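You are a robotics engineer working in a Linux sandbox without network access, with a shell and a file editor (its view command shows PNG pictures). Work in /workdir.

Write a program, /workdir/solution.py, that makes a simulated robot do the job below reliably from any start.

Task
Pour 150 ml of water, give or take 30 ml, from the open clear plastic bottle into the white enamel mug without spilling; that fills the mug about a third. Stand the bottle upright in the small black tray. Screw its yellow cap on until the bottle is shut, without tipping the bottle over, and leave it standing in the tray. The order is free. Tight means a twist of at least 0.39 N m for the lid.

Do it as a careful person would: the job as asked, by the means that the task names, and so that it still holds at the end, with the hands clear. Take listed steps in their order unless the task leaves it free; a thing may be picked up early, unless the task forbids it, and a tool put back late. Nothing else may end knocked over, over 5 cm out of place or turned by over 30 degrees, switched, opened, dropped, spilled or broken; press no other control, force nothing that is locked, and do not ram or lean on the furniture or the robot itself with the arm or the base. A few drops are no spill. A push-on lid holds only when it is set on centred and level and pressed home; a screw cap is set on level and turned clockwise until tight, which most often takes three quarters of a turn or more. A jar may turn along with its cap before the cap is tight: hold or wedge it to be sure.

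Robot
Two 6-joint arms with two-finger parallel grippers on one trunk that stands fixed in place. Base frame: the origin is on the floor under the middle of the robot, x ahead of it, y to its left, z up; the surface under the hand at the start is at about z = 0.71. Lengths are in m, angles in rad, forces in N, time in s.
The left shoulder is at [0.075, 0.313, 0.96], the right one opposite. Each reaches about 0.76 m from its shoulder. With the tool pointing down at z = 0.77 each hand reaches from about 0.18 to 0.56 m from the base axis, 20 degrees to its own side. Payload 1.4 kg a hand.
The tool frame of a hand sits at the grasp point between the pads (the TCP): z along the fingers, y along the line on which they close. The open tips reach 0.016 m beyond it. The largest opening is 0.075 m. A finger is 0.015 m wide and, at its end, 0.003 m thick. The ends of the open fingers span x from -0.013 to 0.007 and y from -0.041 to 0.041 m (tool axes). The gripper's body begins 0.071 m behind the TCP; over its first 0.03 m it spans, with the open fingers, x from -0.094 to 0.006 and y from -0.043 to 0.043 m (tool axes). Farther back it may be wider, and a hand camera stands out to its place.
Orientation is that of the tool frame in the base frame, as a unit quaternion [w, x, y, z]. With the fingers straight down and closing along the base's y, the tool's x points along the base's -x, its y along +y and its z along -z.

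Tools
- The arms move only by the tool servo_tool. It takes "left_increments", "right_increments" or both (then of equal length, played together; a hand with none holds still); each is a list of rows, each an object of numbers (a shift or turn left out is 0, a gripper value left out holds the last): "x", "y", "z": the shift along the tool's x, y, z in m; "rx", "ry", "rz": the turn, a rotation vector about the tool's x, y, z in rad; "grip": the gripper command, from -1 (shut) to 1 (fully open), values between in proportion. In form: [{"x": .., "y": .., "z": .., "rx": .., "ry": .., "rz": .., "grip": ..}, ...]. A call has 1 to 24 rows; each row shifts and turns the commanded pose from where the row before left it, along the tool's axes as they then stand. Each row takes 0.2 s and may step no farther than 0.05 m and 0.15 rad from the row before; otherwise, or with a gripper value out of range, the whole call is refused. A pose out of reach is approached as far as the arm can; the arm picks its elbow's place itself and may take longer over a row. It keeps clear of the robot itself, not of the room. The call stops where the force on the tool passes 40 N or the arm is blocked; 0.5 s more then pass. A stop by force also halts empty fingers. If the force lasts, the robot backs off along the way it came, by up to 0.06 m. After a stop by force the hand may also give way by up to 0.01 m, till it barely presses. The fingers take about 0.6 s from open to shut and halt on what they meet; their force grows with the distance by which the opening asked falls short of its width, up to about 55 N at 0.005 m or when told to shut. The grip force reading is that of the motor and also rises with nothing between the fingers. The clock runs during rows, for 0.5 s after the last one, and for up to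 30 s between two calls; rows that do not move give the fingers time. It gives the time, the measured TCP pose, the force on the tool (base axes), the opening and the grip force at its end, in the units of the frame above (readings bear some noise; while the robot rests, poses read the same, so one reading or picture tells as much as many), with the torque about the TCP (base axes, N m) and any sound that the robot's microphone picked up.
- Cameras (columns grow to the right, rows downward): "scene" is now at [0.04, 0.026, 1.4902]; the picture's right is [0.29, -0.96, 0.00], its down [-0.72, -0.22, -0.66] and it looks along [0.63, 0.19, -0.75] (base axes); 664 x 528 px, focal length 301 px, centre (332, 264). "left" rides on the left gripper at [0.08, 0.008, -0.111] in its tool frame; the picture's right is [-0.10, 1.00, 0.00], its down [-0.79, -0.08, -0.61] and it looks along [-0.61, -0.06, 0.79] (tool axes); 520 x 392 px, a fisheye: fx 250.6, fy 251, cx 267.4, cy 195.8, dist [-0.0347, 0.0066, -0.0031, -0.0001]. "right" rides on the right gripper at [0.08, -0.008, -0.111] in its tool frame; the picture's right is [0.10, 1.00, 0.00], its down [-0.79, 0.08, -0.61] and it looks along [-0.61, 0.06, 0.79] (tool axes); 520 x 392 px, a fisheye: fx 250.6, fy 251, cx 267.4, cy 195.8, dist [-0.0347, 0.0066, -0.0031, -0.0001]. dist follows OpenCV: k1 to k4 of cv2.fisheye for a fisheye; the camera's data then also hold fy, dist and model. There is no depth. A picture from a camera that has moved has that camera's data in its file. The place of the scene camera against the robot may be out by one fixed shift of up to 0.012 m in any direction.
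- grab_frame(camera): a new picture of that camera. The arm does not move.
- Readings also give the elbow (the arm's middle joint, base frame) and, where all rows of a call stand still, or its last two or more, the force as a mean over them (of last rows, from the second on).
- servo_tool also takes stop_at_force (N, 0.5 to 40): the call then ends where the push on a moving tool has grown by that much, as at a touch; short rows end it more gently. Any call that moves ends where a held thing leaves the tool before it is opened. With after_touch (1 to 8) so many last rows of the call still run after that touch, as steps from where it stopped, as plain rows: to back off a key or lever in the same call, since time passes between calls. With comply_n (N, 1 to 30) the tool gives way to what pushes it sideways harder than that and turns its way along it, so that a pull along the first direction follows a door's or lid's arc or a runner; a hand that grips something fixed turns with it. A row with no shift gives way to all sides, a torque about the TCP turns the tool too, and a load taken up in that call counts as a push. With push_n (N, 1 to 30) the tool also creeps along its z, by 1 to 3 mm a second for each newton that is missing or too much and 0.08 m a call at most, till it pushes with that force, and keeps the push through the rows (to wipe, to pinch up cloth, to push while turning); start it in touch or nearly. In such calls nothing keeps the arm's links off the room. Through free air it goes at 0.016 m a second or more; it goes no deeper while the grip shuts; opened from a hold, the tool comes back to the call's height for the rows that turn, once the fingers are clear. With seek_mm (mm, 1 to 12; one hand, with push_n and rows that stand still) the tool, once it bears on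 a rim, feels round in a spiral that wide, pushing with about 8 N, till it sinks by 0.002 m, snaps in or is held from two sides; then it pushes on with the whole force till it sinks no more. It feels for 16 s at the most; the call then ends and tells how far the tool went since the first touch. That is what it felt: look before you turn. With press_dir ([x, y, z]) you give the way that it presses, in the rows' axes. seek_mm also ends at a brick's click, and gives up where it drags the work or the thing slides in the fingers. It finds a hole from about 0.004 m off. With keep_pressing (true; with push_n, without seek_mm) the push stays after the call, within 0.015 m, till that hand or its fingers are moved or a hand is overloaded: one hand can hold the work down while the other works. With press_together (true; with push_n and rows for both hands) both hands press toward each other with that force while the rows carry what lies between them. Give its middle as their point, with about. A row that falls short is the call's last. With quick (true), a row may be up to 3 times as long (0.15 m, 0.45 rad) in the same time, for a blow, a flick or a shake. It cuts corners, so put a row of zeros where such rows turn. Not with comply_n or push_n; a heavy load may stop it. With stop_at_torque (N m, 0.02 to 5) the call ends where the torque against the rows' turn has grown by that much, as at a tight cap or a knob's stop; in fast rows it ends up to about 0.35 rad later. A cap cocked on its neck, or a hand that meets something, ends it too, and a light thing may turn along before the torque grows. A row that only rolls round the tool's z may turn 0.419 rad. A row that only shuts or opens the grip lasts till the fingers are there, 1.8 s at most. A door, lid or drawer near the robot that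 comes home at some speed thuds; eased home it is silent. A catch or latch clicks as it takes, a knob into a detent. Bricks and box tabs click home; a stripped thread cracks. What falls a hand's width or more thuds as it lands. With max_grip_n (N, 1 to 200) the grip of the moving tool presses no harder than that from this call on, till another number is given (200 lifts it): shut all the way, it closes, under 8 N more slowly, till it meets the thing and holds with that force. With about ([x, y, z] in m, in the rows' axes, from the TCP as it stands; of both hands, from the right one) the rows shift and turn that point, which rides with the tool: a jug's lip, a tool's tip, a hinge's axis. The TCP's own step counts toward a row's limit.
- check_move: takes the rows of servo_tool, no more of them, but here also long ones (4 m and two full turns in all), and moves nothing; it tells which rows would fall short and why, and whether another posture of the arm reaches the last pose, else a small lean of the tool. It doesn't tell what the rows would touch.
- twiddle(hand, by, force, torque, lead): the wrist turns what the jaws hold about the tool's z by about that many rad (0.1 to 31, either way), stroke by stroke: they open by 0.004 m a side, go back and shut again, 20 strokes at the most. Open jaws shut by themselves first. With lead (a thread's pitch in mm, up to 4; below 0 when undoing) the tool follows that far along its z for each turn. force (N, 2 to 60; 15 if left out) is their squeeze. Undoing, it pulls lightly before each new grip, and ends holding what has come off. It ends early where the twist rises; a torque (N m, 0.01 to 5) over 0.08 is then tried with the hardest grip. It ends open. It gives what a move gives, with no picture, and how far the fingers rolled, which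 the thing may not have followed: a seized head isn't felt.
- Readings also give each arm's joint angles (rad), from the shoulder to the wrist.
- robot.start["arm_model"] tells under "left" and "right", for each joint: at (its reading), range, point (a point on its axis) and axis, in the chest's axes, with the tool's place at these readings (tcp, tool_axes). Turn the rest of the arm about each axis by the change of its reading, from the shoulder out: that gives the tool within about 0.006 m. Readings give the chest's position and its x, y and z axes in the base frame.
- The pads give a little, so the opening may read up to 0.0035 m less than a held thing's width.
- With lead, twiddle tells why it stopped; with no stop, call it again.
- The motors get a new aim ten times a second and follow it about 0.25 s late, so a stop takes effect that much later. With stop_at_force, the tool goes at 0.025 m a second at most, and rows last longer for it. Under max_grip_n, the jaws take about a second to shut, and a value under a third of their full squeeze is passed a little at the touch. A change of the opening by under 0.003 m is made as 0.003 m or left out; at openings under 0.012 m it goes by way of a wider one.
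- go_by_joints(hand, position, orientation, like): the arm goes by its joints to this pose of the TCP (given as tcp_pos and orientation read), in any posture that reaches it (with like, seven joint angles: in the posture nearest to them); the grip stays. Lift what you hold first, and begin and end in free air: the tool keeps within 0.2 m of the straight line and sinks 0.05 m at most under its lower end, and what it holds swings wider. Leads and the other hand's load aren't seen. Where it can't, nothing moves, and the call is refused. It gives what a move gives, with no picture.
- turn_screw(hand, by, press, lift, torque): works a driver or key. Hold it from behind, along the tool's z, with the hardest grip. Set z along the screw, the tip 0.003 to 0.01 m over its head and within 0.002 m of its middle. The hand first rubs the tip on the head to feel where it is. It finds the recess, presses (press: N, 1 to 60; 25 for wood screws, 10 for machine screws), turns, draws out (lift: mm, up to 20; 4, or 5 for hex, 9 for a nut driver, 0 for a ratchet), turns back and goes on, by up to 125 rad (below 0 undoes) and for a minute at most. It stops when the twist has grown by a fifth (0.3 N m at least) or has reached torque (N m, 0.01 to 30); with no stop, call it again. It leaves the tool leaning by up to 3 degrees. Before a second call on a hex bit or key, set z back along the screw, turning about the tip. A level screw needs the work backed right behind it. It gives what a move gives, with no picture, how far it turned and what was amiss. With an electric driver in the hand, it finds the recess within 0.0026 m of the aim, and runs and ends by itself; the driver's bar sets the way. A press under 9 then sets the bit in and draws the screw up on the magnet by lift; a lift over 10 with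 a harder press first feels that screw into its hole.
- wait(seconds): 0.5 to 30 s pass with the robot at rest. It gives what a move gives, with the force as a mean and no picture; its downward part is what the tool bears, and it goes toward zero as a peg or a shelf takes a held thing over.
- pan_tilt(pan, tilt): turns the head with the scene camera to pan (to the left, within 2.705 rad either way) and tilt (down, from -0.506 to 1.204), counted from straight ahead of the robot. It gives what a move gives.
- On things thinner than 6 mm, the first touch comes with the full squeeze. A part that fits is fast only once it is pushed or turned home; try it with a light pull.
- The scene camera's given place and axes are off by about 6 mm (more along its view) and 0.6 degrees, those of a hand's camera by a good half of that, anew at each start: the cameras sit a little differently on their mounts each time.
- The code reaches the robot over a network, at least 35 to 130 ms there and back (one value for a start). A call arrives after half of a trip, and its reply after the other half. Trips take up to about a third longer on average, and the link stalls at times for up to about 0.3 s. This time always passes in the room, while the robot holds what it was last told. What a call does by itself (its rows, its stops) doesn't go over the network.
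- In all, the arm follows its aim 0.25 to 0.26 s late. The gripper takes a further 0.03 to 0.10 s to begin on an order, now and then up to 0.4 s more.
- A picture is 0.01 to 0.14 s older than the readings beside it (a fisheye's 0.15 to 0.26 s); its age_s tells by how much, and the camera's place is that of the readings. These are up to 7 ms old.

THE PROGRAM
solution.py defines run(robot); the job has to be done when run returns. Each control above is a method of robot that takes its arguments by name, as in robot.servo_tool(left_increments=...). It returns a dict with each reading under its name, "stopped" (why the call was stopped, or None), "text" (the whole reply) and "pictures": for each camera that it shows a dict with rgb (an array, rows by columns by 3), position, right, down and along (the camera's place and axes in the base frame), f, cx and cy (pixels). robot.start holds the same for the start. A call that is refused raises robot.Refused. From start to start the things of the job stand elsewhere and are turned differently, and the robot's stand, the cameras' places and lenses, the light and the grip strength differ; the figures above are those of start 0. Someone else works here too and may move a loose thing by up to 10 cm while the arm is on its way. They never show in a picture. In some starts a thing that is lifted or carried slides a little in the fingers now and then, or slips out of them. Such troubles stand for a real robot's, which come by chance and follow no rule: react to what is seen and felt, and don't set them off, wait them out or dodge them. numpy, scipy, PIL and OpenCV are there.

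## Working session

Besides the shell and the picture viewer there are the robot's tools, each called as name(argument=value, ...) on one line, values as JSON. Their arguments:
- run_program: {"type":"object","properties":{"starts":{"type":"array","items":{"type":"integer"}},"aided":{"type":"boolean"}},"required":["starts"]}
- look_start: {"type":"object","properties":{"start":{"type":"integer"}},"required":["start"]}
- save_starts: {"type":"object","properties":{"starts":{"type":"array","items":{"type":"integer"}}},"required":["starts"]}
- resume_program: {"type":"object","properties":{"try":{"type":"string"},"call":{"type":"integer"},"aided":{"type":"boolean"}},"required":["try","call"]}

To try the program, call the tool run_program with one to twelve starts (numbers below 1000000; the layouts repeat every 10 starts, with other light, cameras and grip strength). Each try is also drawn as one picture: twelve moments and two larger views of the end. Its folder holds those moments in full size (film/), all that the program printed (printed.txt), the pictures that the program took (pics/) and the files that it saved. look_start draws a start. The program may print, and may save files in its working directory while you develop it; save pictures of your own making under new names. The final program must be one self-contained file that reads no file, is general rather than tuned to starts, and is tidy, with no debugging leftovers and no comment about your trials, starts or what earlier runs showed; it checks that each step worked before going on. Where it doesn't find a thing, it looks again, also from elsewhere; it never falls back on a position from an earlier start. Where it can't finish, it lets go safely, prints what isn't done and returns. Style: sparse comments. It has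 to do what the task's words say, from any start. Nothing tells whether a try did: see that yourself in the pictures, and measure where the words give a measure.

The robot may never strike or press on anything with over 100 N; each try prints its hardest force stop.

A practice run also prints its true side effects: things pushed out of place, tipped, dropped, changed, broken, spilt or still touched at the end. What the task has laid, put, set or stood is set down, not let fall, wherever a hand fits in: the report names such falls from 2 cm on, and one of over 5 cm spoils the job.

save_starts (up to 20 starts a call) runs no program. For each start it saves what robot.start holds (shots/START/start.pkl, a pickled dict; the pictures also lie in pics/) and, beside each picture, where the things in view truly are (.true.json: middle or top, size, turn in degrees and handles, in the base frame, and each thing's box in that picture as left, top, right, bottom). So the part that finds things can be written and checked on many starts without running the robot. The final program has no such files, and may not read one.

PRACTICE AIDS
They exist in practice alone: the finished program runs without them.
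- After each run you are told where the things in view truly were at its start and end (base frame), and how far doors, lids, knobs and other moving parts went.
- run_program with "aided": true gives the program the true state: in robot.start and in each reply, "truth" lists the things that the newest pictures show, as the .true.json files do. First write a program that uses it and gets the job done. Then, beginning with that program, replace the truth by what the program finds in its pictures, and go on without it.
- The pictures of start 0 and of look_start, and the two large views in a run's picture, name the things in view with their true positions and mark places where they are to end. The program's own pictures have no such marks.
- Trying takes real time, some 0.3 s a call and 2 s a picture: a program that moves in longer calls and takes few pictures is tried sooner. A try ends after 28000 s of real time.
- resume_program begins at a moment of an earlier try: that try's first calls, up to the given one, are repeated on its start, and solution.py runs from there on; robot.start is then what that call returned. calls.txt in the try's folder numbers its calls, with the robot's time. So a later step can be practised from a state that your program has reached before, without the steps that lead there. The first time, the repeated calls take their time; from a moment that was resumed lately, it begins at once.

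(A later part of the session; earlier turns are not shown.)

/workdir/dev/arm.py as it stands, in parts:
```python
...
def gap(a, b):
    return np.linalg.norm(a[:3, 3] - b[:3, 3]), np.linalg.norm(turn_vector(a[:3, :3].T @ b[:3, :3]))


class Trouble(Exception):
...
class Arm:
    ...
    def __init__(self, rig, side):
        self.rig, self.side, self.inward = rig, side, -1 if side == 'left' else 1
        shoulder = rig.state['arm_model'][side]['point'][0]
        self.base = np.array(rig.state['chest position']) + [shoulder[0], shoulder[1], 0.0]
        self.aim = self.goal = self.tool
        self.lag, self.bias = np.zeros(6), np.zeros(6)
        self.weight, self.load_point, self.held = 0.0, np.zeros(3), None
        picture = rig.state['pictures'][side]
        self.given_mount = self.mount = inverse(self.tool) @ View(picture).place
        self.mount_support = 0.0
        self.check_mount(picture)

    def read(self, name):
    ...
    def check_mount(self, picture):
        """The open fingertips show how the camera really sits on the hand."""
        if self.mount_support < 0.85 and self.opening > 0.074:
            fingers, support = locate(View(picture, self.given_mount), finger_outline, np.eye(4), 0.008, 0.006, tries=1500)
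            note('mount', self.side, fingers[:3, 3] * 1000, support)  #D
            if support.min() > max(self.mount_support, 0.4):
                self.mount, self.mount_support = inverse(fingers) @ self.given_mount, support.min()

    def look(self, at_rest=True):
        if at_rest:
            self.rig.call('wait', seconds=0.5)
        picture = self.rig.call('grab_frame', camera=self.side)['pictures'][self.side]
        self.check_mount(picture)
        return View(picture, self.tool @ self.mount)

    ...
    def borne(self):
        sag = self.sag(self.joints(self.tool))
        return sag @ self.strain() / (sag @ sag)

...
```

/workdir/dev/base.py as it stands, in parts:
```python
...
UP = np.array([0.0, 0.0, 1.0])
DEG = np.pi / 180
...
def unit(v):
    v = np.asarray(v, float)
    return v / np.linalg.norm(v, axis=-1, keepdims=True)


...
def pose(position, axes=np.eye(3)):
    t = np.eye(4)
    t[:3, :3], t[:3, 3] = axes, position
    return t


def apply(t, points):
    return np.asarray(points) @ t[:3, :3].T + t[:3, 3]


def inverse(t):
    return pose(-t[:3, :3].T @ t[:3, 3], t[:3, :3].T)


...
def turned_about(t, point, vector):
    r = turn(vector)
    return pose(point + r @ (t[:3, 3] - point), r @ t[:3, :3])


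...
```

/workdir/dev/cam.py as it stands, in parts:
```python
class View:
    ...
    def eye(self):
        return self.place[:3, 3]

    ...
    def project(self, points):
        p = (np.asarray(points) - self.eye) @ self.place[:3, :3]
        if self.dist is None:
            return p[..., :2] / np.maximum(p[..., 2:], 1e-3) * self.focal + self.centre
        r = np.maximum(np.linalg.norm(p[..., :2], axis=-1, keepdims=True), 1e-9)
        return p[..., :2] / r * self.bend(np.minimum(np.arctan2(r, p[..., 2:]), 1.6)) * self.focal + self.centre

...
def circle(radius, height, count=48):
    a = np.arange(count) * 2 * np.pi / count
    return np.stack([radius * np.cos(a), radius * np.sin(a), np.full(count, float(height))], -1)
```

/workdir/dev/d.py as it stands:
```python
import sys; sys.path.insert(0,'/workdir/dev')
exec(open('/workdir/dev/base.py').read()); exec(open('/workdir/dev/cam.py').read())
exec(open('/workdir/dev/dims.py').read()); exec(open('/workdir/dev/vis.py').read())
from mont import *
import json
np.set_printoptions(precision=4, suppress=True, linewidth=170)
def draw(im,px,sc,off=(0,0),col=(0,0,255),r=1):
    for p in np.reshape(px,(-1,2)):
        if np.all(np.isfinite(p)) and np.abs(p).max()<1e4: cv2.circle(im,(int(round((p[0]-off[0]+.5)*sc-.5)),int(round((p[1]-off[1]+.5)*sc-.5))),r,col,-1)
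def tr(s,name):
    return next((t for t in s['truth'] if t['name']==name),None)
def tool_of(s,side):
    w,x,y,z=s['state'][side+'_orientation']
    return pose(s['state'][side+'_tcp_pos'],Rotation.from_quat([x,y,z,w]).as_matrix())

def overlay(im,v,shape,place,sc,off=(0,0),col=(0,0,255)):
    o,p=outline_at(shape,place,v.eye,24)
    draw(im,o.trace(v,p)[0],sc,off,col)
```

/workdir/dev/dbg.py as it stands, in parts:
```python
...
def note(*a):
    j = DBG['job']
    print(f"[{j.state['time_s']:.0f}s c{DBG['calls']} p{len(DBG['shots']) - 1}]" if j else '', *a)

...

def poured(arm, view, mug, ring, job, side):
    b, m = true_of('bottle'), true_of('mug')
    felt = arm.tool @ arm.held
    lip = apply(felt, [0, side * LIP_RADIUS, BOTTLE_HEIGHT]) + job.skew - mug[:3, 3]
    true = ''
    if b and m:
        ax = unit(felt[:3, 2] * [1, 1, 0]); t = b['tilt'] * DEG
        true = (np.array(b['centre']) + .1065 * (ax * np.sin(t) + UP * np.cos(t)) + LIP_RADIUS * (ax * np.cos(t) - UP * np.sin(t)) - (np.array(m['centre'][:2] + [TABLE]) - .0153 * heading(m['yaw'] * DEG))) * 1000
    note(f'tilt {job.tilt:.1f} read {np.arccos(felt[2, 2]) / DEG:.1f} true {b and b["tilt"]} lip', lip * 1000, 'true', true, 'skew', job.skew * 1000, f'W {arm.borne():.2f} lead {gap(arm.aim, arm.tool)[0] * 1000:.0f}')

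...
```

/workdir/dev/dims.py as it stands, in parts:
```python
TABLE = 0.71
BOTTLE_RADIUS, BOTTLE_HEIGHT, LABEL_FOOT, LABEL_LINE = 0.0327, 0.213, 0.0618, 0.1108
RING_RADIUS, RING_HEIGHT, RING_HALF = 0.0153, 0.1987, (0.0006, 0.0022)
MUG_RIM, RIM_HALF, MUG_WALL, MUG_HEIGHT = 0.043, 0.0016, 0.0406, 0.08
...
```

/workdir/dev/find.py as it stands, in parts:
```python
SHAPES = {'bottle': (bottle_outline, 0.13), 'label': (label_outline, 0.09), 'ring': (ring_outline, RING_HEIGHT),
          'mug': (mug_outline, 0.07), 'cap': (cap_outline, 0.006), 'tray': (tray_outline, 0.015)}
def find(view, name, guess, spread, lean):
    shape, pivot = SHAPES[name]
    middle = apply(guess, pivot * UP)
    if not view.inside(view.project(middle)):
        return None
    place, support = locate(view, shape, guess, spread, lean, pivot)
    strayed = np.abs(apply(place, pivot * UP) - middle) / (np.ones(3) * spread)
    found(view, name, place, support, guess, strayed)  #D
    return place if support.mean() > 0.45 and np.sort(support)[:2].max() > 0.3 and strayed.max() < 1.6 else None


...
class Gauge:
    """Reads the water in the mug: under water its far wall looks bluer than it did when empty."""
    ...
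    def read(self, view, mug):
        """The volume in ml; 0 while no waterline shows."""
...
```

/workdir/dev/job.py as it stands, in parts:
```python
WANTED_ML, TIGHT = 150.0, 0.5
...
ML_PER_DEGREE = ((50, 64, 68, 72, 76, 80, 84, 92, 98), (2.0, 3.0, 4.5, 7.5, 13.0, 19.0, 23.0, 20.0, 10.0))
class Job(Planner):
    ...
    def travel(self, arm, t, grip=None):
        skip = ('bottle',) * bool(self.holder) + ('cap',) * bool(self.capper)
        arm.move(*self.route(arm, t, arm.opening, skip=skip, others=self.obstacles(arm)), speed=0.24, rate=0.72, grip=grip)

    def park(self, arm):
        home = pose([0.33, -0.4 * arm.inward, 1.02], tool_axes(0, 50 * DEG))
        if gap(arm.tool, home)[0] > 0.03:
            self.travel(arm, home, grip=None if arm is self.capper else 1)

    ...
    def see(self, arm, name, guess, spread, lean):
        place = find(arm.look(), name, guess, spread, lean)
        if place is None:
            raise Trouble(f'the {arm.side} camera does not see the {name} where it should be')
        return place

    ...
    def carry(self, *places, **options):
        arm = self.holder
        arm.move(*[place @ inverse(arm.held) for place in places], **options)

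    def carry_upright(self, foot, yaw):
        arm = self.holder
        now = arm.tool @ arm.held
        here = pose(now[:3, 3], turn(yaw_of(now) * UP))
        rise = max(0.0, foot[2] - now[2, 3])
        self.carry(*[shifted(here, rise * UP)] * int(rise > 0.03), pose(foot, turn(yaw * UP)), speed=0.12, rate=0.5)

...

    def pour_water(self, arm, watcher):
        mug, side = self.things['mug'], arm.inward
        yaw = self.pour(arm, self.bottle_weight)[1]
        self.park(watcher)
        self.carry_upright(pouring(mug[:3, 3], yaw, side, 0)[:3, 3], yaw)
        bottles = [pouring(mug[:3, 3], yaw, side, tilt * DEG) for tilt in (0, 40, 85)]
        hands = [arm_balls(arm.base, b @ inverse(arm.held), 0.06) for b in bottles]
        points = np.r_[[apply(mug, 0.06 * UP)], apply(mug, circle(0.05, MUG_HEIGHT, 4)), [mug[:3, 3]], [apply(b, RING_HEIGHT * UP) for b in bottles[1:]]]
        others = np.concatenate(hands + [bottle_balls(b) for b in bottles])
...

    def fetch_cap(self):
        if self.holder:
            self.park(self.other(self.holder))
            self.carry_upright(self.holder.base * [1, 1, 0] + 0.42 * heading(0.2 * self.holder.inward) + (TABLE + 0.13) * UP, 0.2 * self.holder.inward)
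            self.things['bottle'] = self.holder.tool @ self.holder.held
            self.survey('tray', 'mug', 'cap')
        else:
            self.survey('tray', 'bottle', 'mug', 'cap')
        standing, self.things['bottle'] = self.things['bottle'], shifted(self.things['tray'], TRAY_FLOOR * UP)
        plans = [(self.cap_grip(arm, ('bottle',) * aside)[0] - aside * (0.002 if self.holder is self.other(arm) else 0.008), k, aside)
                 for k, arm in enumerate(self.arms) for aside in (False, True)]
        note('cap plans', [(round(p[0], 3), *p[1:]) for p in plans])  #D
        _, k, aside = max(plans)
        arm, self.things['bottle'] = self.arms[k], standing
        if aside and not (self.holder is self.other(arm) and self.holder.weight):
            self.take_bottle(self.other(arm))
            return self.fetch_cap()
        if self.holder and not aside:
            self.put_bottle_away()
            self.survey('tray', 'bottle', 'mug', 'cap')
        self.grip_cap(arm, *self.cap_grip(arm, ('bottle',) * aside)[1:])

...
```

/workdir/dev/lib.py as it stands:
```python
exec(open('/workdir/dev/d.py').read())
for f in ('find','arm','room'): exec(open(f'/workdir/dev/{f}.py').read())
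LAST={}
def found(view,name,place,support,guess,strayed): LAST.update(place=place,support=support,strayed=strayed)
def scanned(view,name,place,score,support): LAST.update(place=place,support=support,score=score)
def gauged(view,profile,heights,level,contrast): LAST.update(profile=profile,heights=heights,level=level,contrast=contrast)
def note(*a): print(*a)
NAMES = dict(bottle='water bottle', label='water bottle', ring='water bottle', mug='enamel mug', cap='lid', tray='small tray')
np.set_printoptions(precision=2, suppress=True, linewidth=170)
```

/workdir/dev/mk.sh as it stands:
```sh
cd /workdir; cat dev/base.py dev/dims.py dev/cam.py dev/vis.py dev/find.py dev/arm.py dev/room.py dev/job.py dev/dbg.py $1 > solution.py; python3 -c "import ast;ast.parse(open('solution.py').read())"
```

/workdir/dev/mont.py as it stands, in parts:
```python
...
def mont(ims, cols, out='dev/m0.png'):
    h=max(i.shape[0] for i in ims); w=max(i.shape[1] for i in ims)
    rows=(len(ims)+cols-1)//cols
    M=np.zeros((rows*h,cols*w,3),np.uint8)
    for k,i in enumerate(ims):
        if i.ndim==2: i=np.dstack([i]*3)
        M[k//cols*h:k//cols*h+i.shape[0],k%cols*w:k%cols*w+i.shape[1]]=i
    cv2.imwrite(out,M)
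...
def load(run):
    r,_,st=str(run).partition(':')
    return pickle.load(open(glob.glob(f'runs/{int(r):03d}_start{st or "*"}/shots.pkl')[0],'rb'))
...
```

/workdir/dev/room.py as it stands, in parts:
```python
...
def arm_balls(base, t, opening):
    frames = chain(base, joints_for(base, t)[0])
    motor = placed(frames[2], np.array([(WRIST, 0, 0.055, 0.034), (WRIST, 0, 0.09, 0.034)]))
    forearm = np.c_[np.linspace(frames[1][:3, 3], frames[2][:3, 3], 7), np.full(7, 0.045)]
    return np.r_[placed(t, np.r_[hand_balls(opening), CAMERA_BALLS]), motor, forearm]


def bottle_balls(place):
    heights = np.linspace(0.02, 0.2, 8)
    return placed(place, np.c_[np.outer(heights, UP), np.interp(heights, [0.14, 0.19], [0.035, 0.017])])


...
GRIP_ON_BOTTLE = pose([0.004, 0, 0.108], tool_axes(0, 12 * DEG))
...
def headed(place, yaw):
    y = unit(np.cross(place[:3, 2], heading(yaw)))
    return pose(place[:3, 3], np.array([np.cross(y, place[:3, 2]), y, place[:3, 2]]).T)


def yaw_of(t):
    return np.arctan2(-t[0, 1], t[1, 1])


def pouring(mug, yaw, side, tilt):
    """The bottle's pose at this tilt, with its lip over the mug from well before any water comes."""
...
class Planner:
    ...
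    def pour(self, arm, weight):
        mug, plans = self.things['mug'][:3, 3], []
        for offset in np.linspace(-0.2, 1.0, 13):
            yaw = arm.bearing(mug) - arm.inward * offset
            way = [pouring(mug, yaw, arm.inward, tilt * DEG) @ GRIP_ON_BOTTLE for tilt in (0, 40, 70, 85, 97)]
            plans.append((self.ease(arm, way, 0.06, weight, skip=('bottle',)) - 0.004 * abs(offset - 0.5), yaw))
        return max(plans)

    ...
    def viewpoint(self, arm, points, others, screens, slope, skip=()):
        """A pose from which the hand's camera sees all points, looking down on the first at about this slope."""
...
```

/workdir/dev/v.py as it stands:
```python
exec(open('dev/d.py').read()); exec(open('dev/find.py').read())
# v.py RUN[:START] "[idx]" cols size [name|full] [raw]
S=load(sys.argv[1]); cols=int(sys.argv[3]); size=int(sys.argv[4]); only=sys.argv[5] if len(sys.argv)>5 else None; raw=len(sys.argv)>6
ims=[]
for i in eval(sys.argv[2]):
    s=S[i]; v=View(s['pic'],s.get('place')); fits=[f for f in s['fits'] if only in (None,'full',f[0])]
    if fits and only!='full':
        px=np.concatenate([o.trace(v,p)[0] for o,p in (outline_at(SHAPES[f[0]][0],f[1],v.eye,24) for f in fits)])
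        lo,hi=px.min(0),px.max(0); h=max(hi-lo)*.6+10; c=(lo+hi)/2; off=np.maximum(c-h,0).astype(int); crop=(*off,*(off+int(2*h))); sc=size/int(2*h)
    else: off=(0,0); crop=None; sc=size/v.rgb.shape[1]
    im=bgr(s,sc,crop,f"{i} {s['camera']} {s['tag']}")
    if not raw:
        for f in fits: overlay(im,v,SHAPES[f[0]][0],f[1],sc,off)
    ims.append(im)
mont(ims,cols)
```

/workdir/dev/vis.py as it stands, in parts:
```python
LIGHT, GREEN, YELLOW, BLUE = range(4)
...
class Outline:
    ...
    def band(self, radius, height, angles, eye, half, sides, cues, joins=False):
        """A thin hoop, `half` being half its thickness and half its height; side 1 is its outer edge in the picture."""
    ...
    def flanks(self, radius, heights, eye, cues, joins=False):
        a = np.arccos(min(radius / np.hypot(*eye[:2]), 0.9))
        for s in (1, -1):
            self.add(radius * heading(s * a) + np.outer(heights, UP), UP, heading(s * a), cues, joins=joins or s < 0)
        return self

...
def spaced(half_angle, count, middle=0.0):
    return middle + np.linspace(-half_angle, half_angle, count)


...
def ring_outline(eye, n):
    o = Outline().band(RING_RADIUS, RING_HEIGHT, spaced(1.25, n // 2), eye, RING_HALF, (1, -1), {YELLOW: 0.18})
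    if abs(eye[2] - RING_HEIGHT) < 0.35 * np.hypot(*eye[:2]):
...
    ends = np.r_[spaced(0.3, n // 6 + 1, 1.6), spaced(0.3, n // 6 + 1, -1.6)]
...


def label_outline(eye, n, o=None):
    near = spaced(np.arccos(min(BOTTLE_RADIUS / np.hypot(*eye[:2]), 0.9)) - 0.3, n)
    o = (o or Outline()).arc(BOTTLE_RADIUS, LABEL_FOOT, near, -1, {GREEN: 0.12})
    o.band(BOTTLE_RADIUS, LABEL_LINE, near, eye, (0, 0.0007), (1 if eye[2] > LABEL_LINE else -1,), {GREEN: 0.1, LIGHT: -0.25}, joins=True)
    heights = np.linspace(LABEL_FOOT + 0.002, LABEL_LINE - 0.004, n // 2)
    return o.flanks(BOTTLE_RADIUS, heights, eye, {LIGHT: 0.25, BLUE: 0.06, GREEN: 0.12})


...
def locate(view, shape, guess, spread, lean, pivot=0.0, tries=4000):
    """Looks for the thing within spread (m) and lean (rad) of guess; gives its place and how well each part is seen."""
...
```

View /workdir/dev/m0.png

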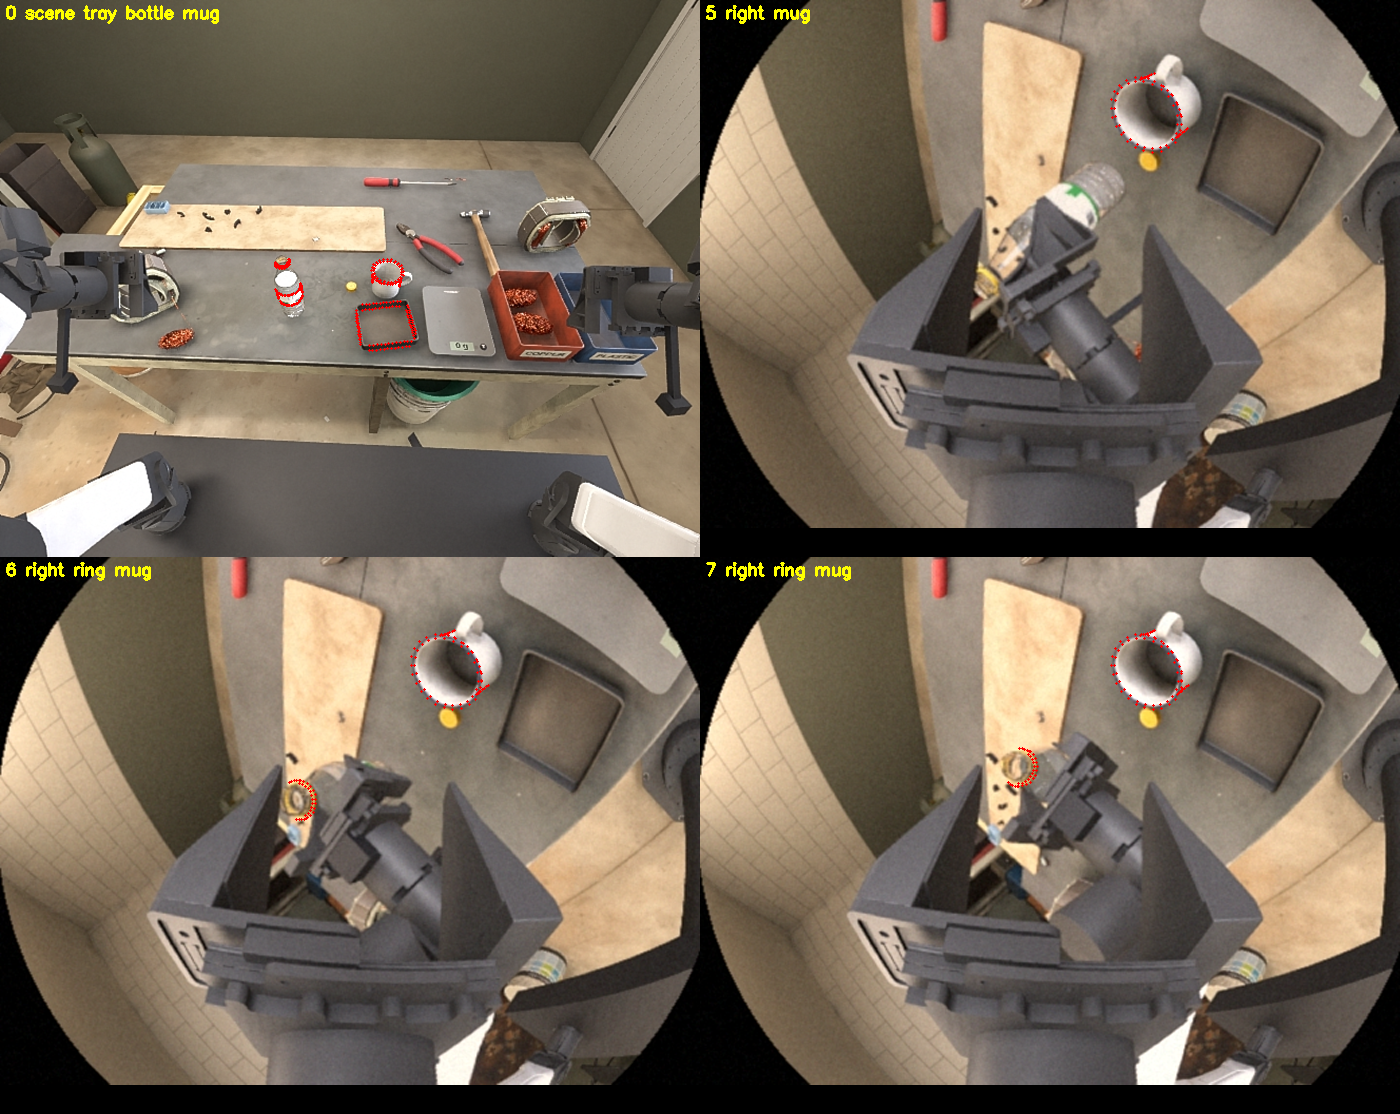

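```bash
cd /workdir; python3 - <<'E'
s=open('dev/vis.py').read()
s=s.replace('''    if abs(eye[2] - RING_HEIGHT) < 0.35 * np.hypot(*eye[:2]):
        return o.flanks(RING_RADIUS + RING_HALF[0], RING_HEIGHT + spaced(0.0008, n // 6 + 1), eye, {YELLOW: 0.13}, joins=True)
    ends = np.r_[spaced(0.3, n // 6 + 1, 1.6), spaced(0.3, n // 6 + 1, -1.6)]
    return o.band(RING_RADIUS, RING_HEIGHT, ends, eye, RING_HALF, (1,), {YELLOW: 0.13}, joins=True)
''','''    slope = np.arctan2(eye[2] - RING_HEIGHT, np.hypot(*eye[:2]))
    if abs(slope) < 0.34:
        return o.flanks(RING_RADIUS + RING_HALF[0], RING_HEIGHT + spaced(0.0008, n // 6 + 1), eye, {YELLOW: 0.13}, joins=True)
    ends = np.linspace(1.3, np.interp(slope, [0.8, 1.2], [1.9, 3.0]), n // 4)
    return o.band(RING_RADIUS, RING_HEIGHT, np.r_[ends, -ends], eye, RING_HALF, (1,), {YELLOW: 0.13}, joins=True)
''')
open('dev/vis.py','w').write(s)
s=open('dev/find.py').read()
s=s.replace("support.mean() > 0.45 and np.sort(support)[:2].max() > 0.3","support.mean() > 0.35 and np.sort(support)[:2].max() > 0.3")
open('dev/find.py','w').write(s)
s=open('dev/arm.py').read()
s=s.replace('''            if support.min() > max(self.mount_support, 0.4):
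                self.mount, self.mount_support = inverse(fingers) @ self.given_mount, support.min()''','''            if support.mean() > max(self.mount_support, 0.55):
                self.mount, self.mount_support = inverse(fingers) @ self.given_mount, support.mean()''')
s=s.replace('''        self.check_mount(picture)
        return View(picture, self.tool @ self.mount)''','''        if at_rest:
            self.check_mount(picture)
        return View(picture, self.tool @ self.mount)''')
open('dev/arm.py','w').write(s)
E
cat > dev/t12.py <<'E'
exec(open('/workdir/dev/lib.py').read())
S=load(sys.argv[1]); ims=[]
for i in eval(sys.argv[2]):
    s=S[i]; v=View(s['pic'],s.get('place'))
    for name,place,guess in s['fits']:
        find(v,name,guess,.015,.06); p=LAST['place']; print(i,name,(apply(p,SHAPES[name][1]*UP))*1000,p[:3,2]/DEG,LAST['support'])
        if name=='ring':
            c=v.project(apply(p,RING_HEIGHT*UP)); off=(c-30).astype(int); im=bgr(s,7,(*off,*(off+60))); overlay(im,v,ring_outline,p,7,off); ims.append(im)
mont(ims,3)
E
python3 dev/t12.py 018 "[5,6,7]"
```

```text
5 mug [629.25 -67.95 790.55] [-1.12 -0.63 57.28] [0.7  0.94 0.83]
6 ring [ 626.42  -22.79 1008.78] [ -3.12 -36.04  44.43] [0.6]
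6 mug [628.87 -67.42 790.42] [-1.1  -0.94 57.28] [0.71 0.89 0.82]
7 ring [634.15 -34.54 978.74] [ -3.95 -43.73  36.81] [0.36]
7 mug [628.52 -67.75 790.74] [-0.96 -0.67 57.28] [0.72 0.89 0.85]
```

View /workdir/dev/m0.png

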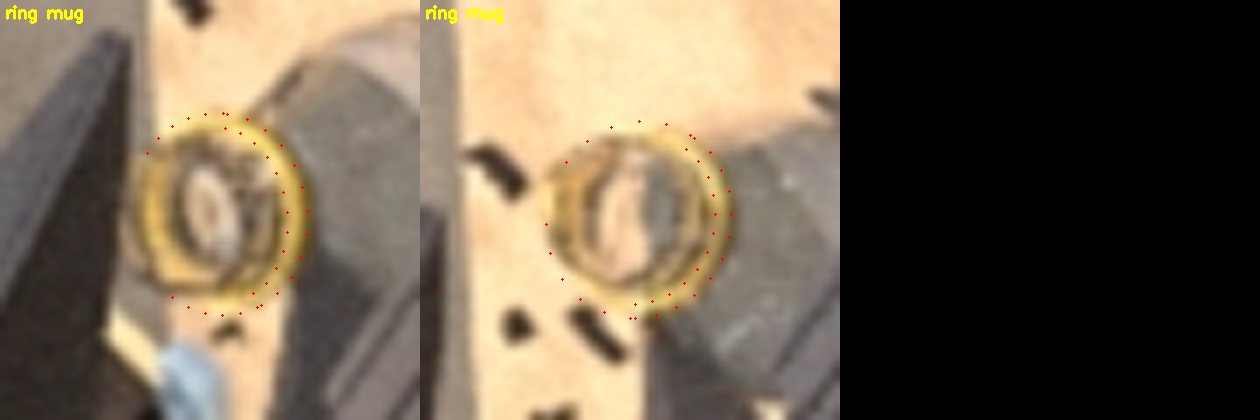

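```bash
cd /workdir; cat > dev/t13.py <<'E'
exec(open('/workdir/dev/lib.py').read())
S=load(18); s=S[4]; v0=View(s['pic'],s['place']); T0=tool_of(s,'left'); mount=inverse(T0)@v0.place
mug=np.array([.62,-.07,TABLE]); ims=[]
for tilt in (0,25,40,55,70,85):
    B=pouring(mug,-.2,-1,tilt*DEG); T=B@GRIP_ON_BOTTLE; v=View(s['pic'],T@mount)
    im=bgr(s,1,None,str(tilt)); draw(im,v.project(mug+circle(.043,.08)),1); draw(im,v.project(mug+circle(.04,0)),1,col=(255,0,0)); draw(im,v.project(apply(B,circle(.0153,.2))),1,col=(0,255,0)); ims.append(im)
mont(ims,3)
E
python3 dev/t13.py
```

```text
(no output)
```

View /workdir/dev/m0.png

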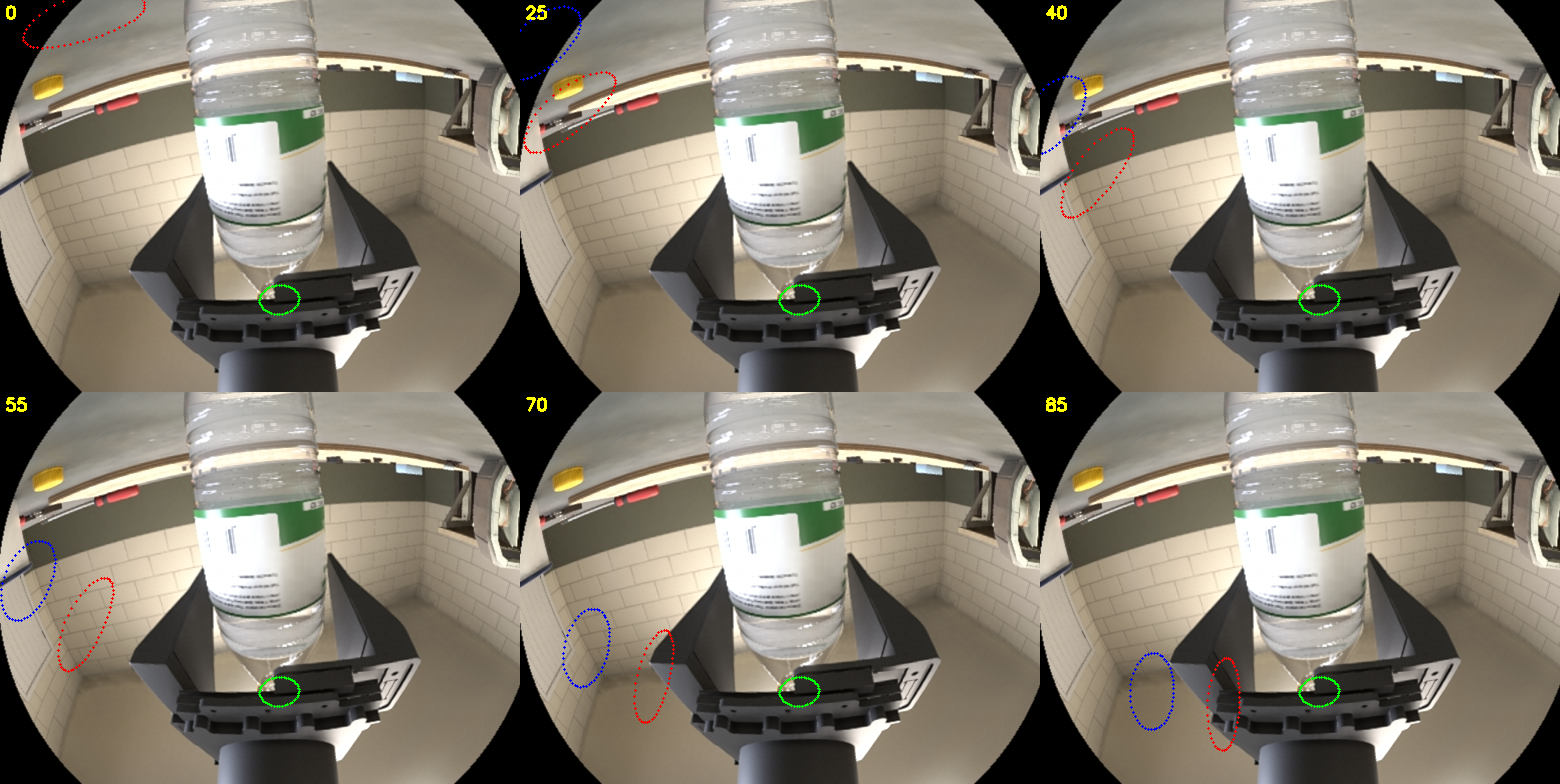

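```bash
cd /workdir; python3 - <<'E'
s=open('dev/job.py').read()
a=s.index("    def pour_water(self, arm, watcher):"); b=s.index("    def fetch_cap(self):")
s=s[:a]+'''    def measure_bottle(self, view, spread=0.012):
        """Sees where the bottle now sits in the fingers."""
        arm = self.holder
        bottle = find(view, 'label', arm.tool @ arm.held, spread, 0.08)
        if bottle is None or arm.opening < 0.05:
            raise Trouble('the bottle is not in the fingers as it should be')
        held = inverse(arm.tool) @ bottle
        x = unit(np.cross(arm.held[:3, 1], held[:3, 2]))
        arm.held = pose(held[:3, 3], np.array([x, np.cross(held[:3, 2], x), held[:3, 2]]).T)
        arm.load_point = apply(arm.held, 0.075 * UP)

    def pour_water(self, arm, watcher):
        mug, side = self.things['mug'], arm.inward
        yaw = self.pour(arm, self.bottle_weight)[1]
        self.park(watcher)
        self.carry_upright(pouring(mug[:3, 3], yaw, side, 0)[:3, 3], yaw)
        bottles = [pouring(mug[:3, 3], yaw, side, tilt * DEG) for tilt in (0, 40, 85)]
        hands = [arm_balls(arm.base, b @ inverse(arm.held), 0.06) for b in bottles]
        points = np.r_[[apply(mug, 0.06 * UP)], apply(mug, circle(0.05, MUG_HEIGHT, 4)), [mug[:3, 3]]]
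        others = np.concatenate(hands + [bottle_balls(b) for b in bottles])
        self.travel(watcher, self.viewpoint(watcher, points, others, np.r_[hands[2], bottle_balls(bottles[2])], 50 * DEG, ('bottle',)))
        watched = self.see(watcher, 'mug', mug, 0.04, 0.06)
        self.tilt = 0.0

        def tilt_to(tilt, **options):
            tilts = np.linspace(self.tilt, tilt, int(abs(tilt - self.tilt) / 8) + 2)[1:]
            self.tilt = tilt
            self.carry(*[pouring(mug[:3, 3], yaw, side, t * DEG) for t in tilts], **options)

        def watch(at_rest=True):
            view = watcher.look(at_rest)
            still = find(view, 'mug', watched, 0.008, 0.02)
            if still is None or gap(still, headed(watched, yaw_of(still)))[0] > 0.012:
                raise Trouble('the mug is no longer where it was')
            poured(arm, mug, self, side)  #D
            return view, still

        try:
            for tilt, spread in ((40, 0.04), (54, 0.015)):
                tilt_to(tilt, speed=0.1, rate=0.4)
                view = arm.look()
                self.measure_bottle(view)
                mug = find(view, 'mug', mug, spread, 0.06)
                if mug is None:
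                    raise Trouble('cannot see the mug beside the bottle')
                mug = turned_about(mug, apply(arm.tool @ arm.held, BOTTLE_HEIGHT * UP), np.cross(mug[:3, 2], UP))
            self.gauge = self.gauge or Gauge(*watch())
            step = 12.0
            while True:
                tilt_to(self.tilt + min(5.0, step / np.interp(self.tilt, *ML_PER_DEGREE)), speed=0.05, rate=0.3)
                last, self.volume = self.volume, self.gauge.read(*watch(False))
                rise = np.clip(self.volume - last, 0, 15)
                note('      volume', round(self.volume), 'step', round(step, 1))  #D
                if self.volume + 1.2 * rise >= WANTED_ML or self.tilt > 100:
                    break
                step = np.clip(0.2 * (WANTED_ML + 10 - self.volume) - 0.5 * rise, 2.0, 12.0)
        finally:
            tilt_to(max(self.tilt - 12, 0), speed=0.1, rate=0.5)
        self.volume = self.gauge.read(*watch())
        note('final volume', self.volume)  #D
        tilt_to(0, speed=0.12, rate=0.4)
        self.bottle_weight = arm.borne()

'''+s[b:]
open('dev/job.py','w').write(s)
s=open('dev/dbg.py').read()
s=s.replace("def poured(arm, view, mug, ring, job, side):","def poured(arm, mug, job, side):").replace(" + job.skew - mug[:3, 3]"," - mug[:3, 3]").replace(" 'skew', job.skew * 1000,","")
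open('dev/dbg.py','w').write(s)
E
sh dev/mk.sh
```

```text
(no output)
```

run_program(starts=[0], aided=true)

```text
start 0: the program crashed; ended at 49 s after 26 calls; force stops 0; side effects: water bottle is still touched; picture: runs/019_start0/film.png
truly, at the start (base frame, m): water bottle middle [0.539, 0.193, 0.816], turned -158.0 degrees; enamel mug middle [0.624, -0.088, 0.75], turned -89.0 degrees; small tray middle [0.489, -0.07, 0.725], turned 99.0 degrees; scrap scale tare button middle [0.429, -0.32, 0.729], slid to -0.0 (shut 0.0, open 0.002); scrap scale middle [0.515, -0.265, 0.719], turned -90.0 degrees; finished copper bundle middle [0.5, -0.46, 0.737], turned -105.0 degrees; copper bin middle [0.52, -0.455, 0.752], turned -90.0 degrees; finished copper bundle middle [0.585, -0.45, 0.737], turned -80.0 degrees; copper wire ball middle [0.421, 0.487, 0.728], turned -62.0 degrees; plain winding frame middle [0.5, 0.581, 0.791], turned -53.0 degrees; plastic bin middle [0.52, -0.625, 0.752], turned -90.0 degrees; nearly stripped stator middle [0.533, 0.606, 0.791], turned -53.0 degrees; pliers handle middle [0.769, -0.212, 0.721], turned to 0.0 degrees (shut 0.0, open 32.0); copper wire middle [0.557, 0.544, 0.771]; terminal winding frame middle [0.566, 0.631, 0.792], turned -53.0 degrees; lid middle [0.62, 0.03, 0.716], turned -90.0 degrees
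truly, at the end (base frame, m): water bottle middle [0.617, 0.028, 0.915], turned -174.0 degrees; enamel mug middle [0.624, -0.088, 0.75], turned -89.0 degrees; small tray middle [0.489, -0.07, 0.725], turned 99.0 degrees; lid middle [0.62, 0.03, 0.716], turned -90.0 degrees; scrap scale middle [0.515, -0.265, 0.719], turned -90.0 degrees; scrap scale tare button middle [0.429, -0.32, 0.729], slid to -0.0 (shut 0.0, open 0.002); spring clip middle [0.813, 0.158, 0.726], turned -60.0 degrees; pliers handle middle [0.769, -0.212, 0.721], turned to 0.0 degrees (shut 0.0, open 32.0); finished copper bundle middle [0.585, -0.45, 0.737], turned -80.0 degrees; copper bin middle [0.52, -0.455, 0.752], turned -90.0 degrees; combination pliers middle [0.815, -0.222, 0.72], turned -138.0 degrees; finished copper bundle middle [0.5, -0.46, 0.737], turned -105.0 degrees
truly, parts that move: scrap scale tare button slides from 0 (shut) to 2 (open) mm: -0 at the start, -0 to -0 on the way, -0 at the end; pliers handle turns from 0 (shut) to 32 (open) degrees: 0 at the start, 0 to 0 on the way, 0 at the end
 mount left [-5.17  0.37  6.64] [0.95 1.   1.   1.  ]
 mount right [1.69 2.31 2.9 ] [1.   0.98 0.24 0.33]
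[8s c4 p0]   scan tray [486.5  -70.16] score 0.33 [0.44 1.   1.   0.99] err [-2.5  -0.16]
[8s c4 p0]   scan bottle [537.48 193.5 ] score 0.50 [0.83 0.48 0.7 ] err [-1.52  0.5 ]
[8s c4 p0]   scan mug [623.42 -73.41] score 0.50 [0.64 0.59 0.95] err [-0.58 14.59]
[8s c4 p0] plans [('left', np.float64(0.028), np.float64(0.019)), ('right', np.float64(-0.005), np.float64(0.02))]
[20s c8 p1]   bottle [543.78 190.54 831.13] moved [ 6.3  -2.96 -8.87] sup [0.55 0.9  0.96] stray 0.2
[23s c11 p2]   bottle [545.27 191.57 833.95] moved [1.48 1.03 2.82] sup [0.62 0.75 0.68] stray 0.2
[27s c15 p3]   label [544.3  194.85 795.37] moved [-0.4   2.38  1.41] sup [0.82 0.69] stray 0.2
[28s c16 p3] gripped left [550.4 195.1 811.5] err [ 1.6   1.92 -0.43] W -0.07 lead 4 w 0.0597
[32s c18 p3] lifted left [522.3 202.  912.4] err [1.24 0.62 0.9 ] W 4.08 lead 26 w 0.0598
[42s c22 p4] mount right [-3.85  1.95 -2.16] [0.41 0.59 1.   0.  ]
[42s c22 p4]   mug [627.69 -69.84 794.74] moved [ 1.9   3.11 14.74] sup [0.72 0.96 0.71] stray 0.4
[47s c25 p5]   label [620.95  42.3  903.56] moved [-2.3   1.4  -1.68] sup [0.44 0.07] stray 0.2
Traceback (most recent call last):
  File "solution.py", line 1215, in run
    job.fill_mug()
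    ~~~~~~~~~~~~^^
  File "solution.py", line 998, in fill_mug
    self.pour_water(arm, self.other(arm))
    ~~~~~~~~~~~~~~~^^^^^^^^^^^^^^^^^^^^^^
  File "solution.py", line 1041, in pour_water
    self.measure_bottle(view)
    ~~~~~~~~~~~~~~~~~~~^^^^^^
  File "solution.py", line 1005, in measure_bottle
    raise Trouble('the bottle is not in the fingers as it should be')
<run_path>.Trouble: the bottle is not in the fingers as it should be
```

```bash
cd /workdir; python3 dev/v.py 019 "[3,4,5]" 2 780 full
```

```text
(no output)
```

View /workdir/dev/m0.png

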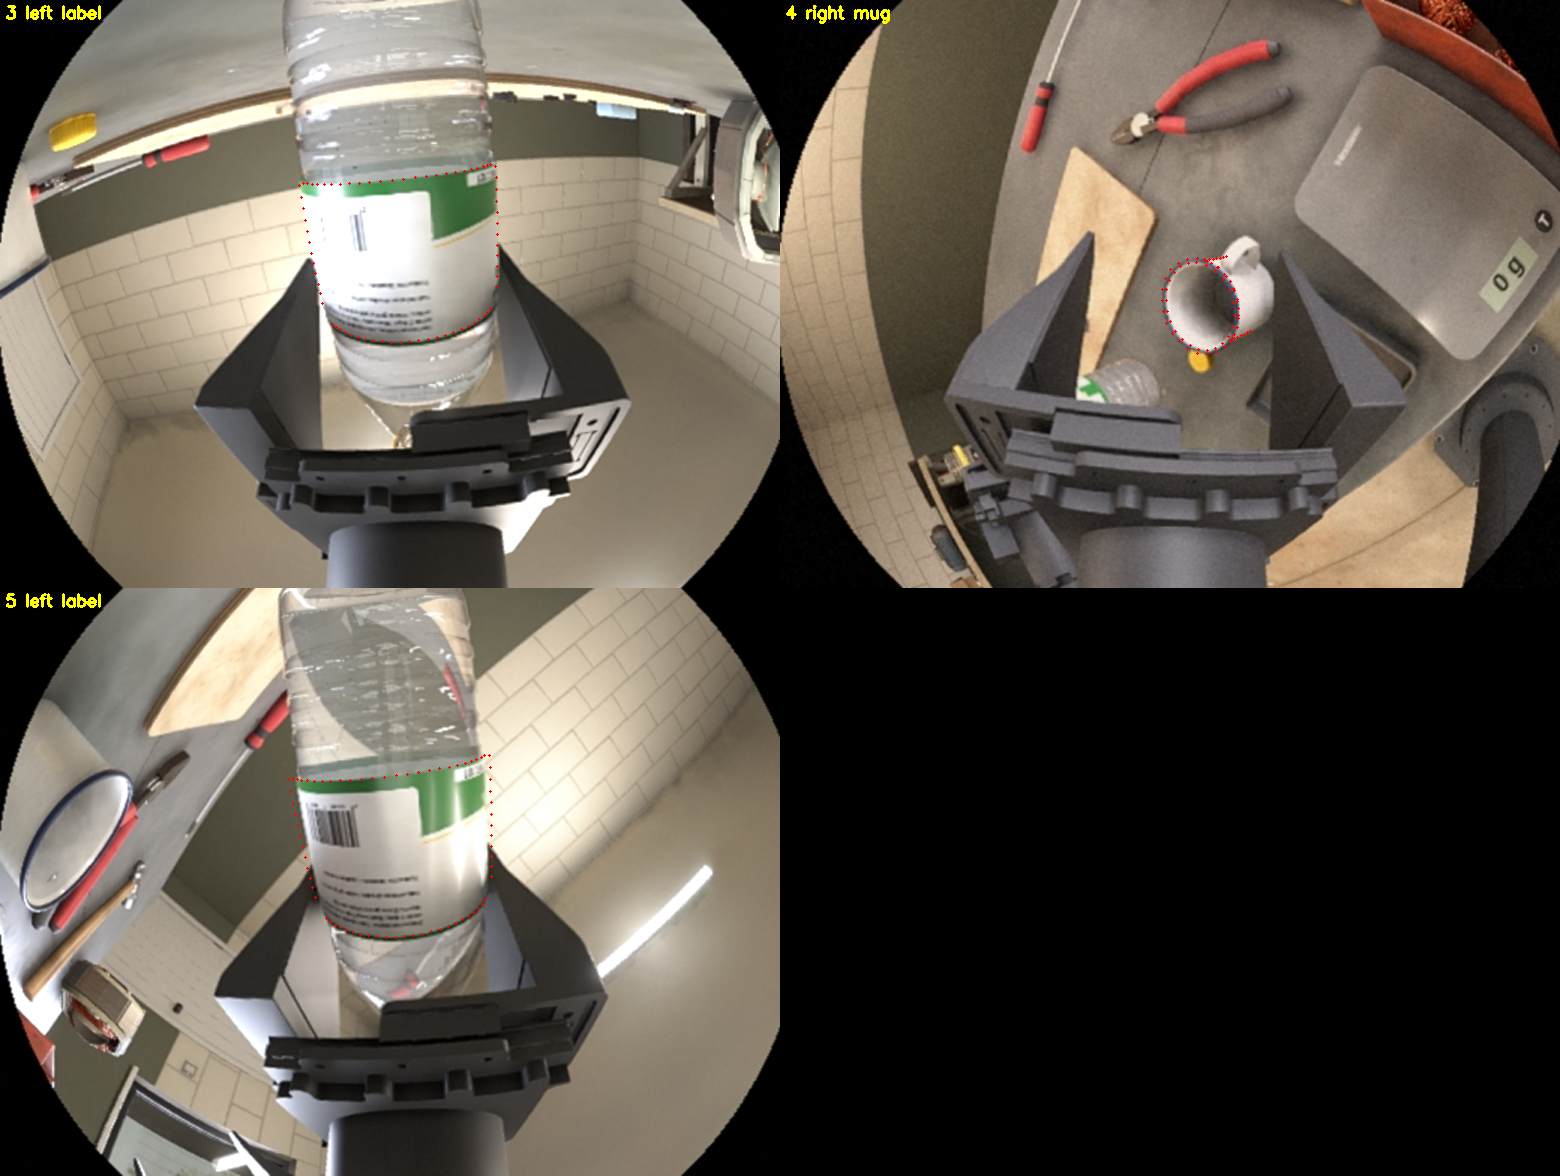

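```bash
cd /workdir; cat > dev/t14.py <<'E'
exec(open('/workdir/dev/lib.py').read())
S=load(19); ims=[]
s=S[5]; v=View(s['pic'],s.get('place')); name,place,guess=s['fits'][0]
def mk(a,b):
    def sh(eye,n):
        o=label_outline(eye,n); e=np.array(o.rows); e[:,1]*=a/BOTTLE_RADIUS; e[:,0]*=b/BOTTLE_RADIUS; o.rows=e.tolist(); return o
    return sh
for a,b in ((.0327,.0327),(.032,.0327),(.0315,.0327),(.031,.0327),(.0305,.0327),(.031,.034),(.0305,.0345),(.0315,.034),(.03,.035)):
    p,sup=locate(v,mk(a,b),guess,.012,.08,.09); print(a,b,(apply(p,.09*UP)-apply(guess,.09*UP))@guess[:3,:3]*1000,p[:3,2]@guess[:3,:3]/DEG,sup)
    im=bgr(s,2.4,(170,90,360,280),f'{a} {b}'); overlay(im,v,mk(a,b),p,2.4,(170,90)); ims.append(im)
mont(ims,3)
E
python3 dev/t14.py
```

```text
0.0327 0.0327 [-2.28  0.03 -2.21] [ 2.49 -0.01 57.24] [0.44 0.07]
0.032 0.0327 [-0.81  0.08 -0.55] [ 0.5   0.11 57.29] [0.85 0.51]
0.0315 0.0327 [-0.03  0.01 -0.1 ] [-0.03  0.12 57.3 ] [0.9  0.81]
0.031 0.0327 [-0.79 -0.13 -0.69] [ 0.69  0.11 57.29] [0.91 0.83]
0.0305 0.0327 [-2.02 -0.1  -1.72] [ 1.97  0.06 57.26] [0.91 0.62]
0.031 0.034 [-0.04 -0.22 -1.04] [ 1.09  0.1  57.29] [0.91 0.66]
0.0305 0.0345 [-1.45 -0.09 -2.6 ] [ 2.86  0.15 57.22] [0.72 0.58]
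0.0315 0.034 [ 0.93 -0.17 -0.24] [ 0.1   0.18 57.3 ] [0.9  0.82]
0.03 0.035 [-2.74  0.36 -4.26] [ 4.53  1.21 57.1 ] [0.57 0.46]
```

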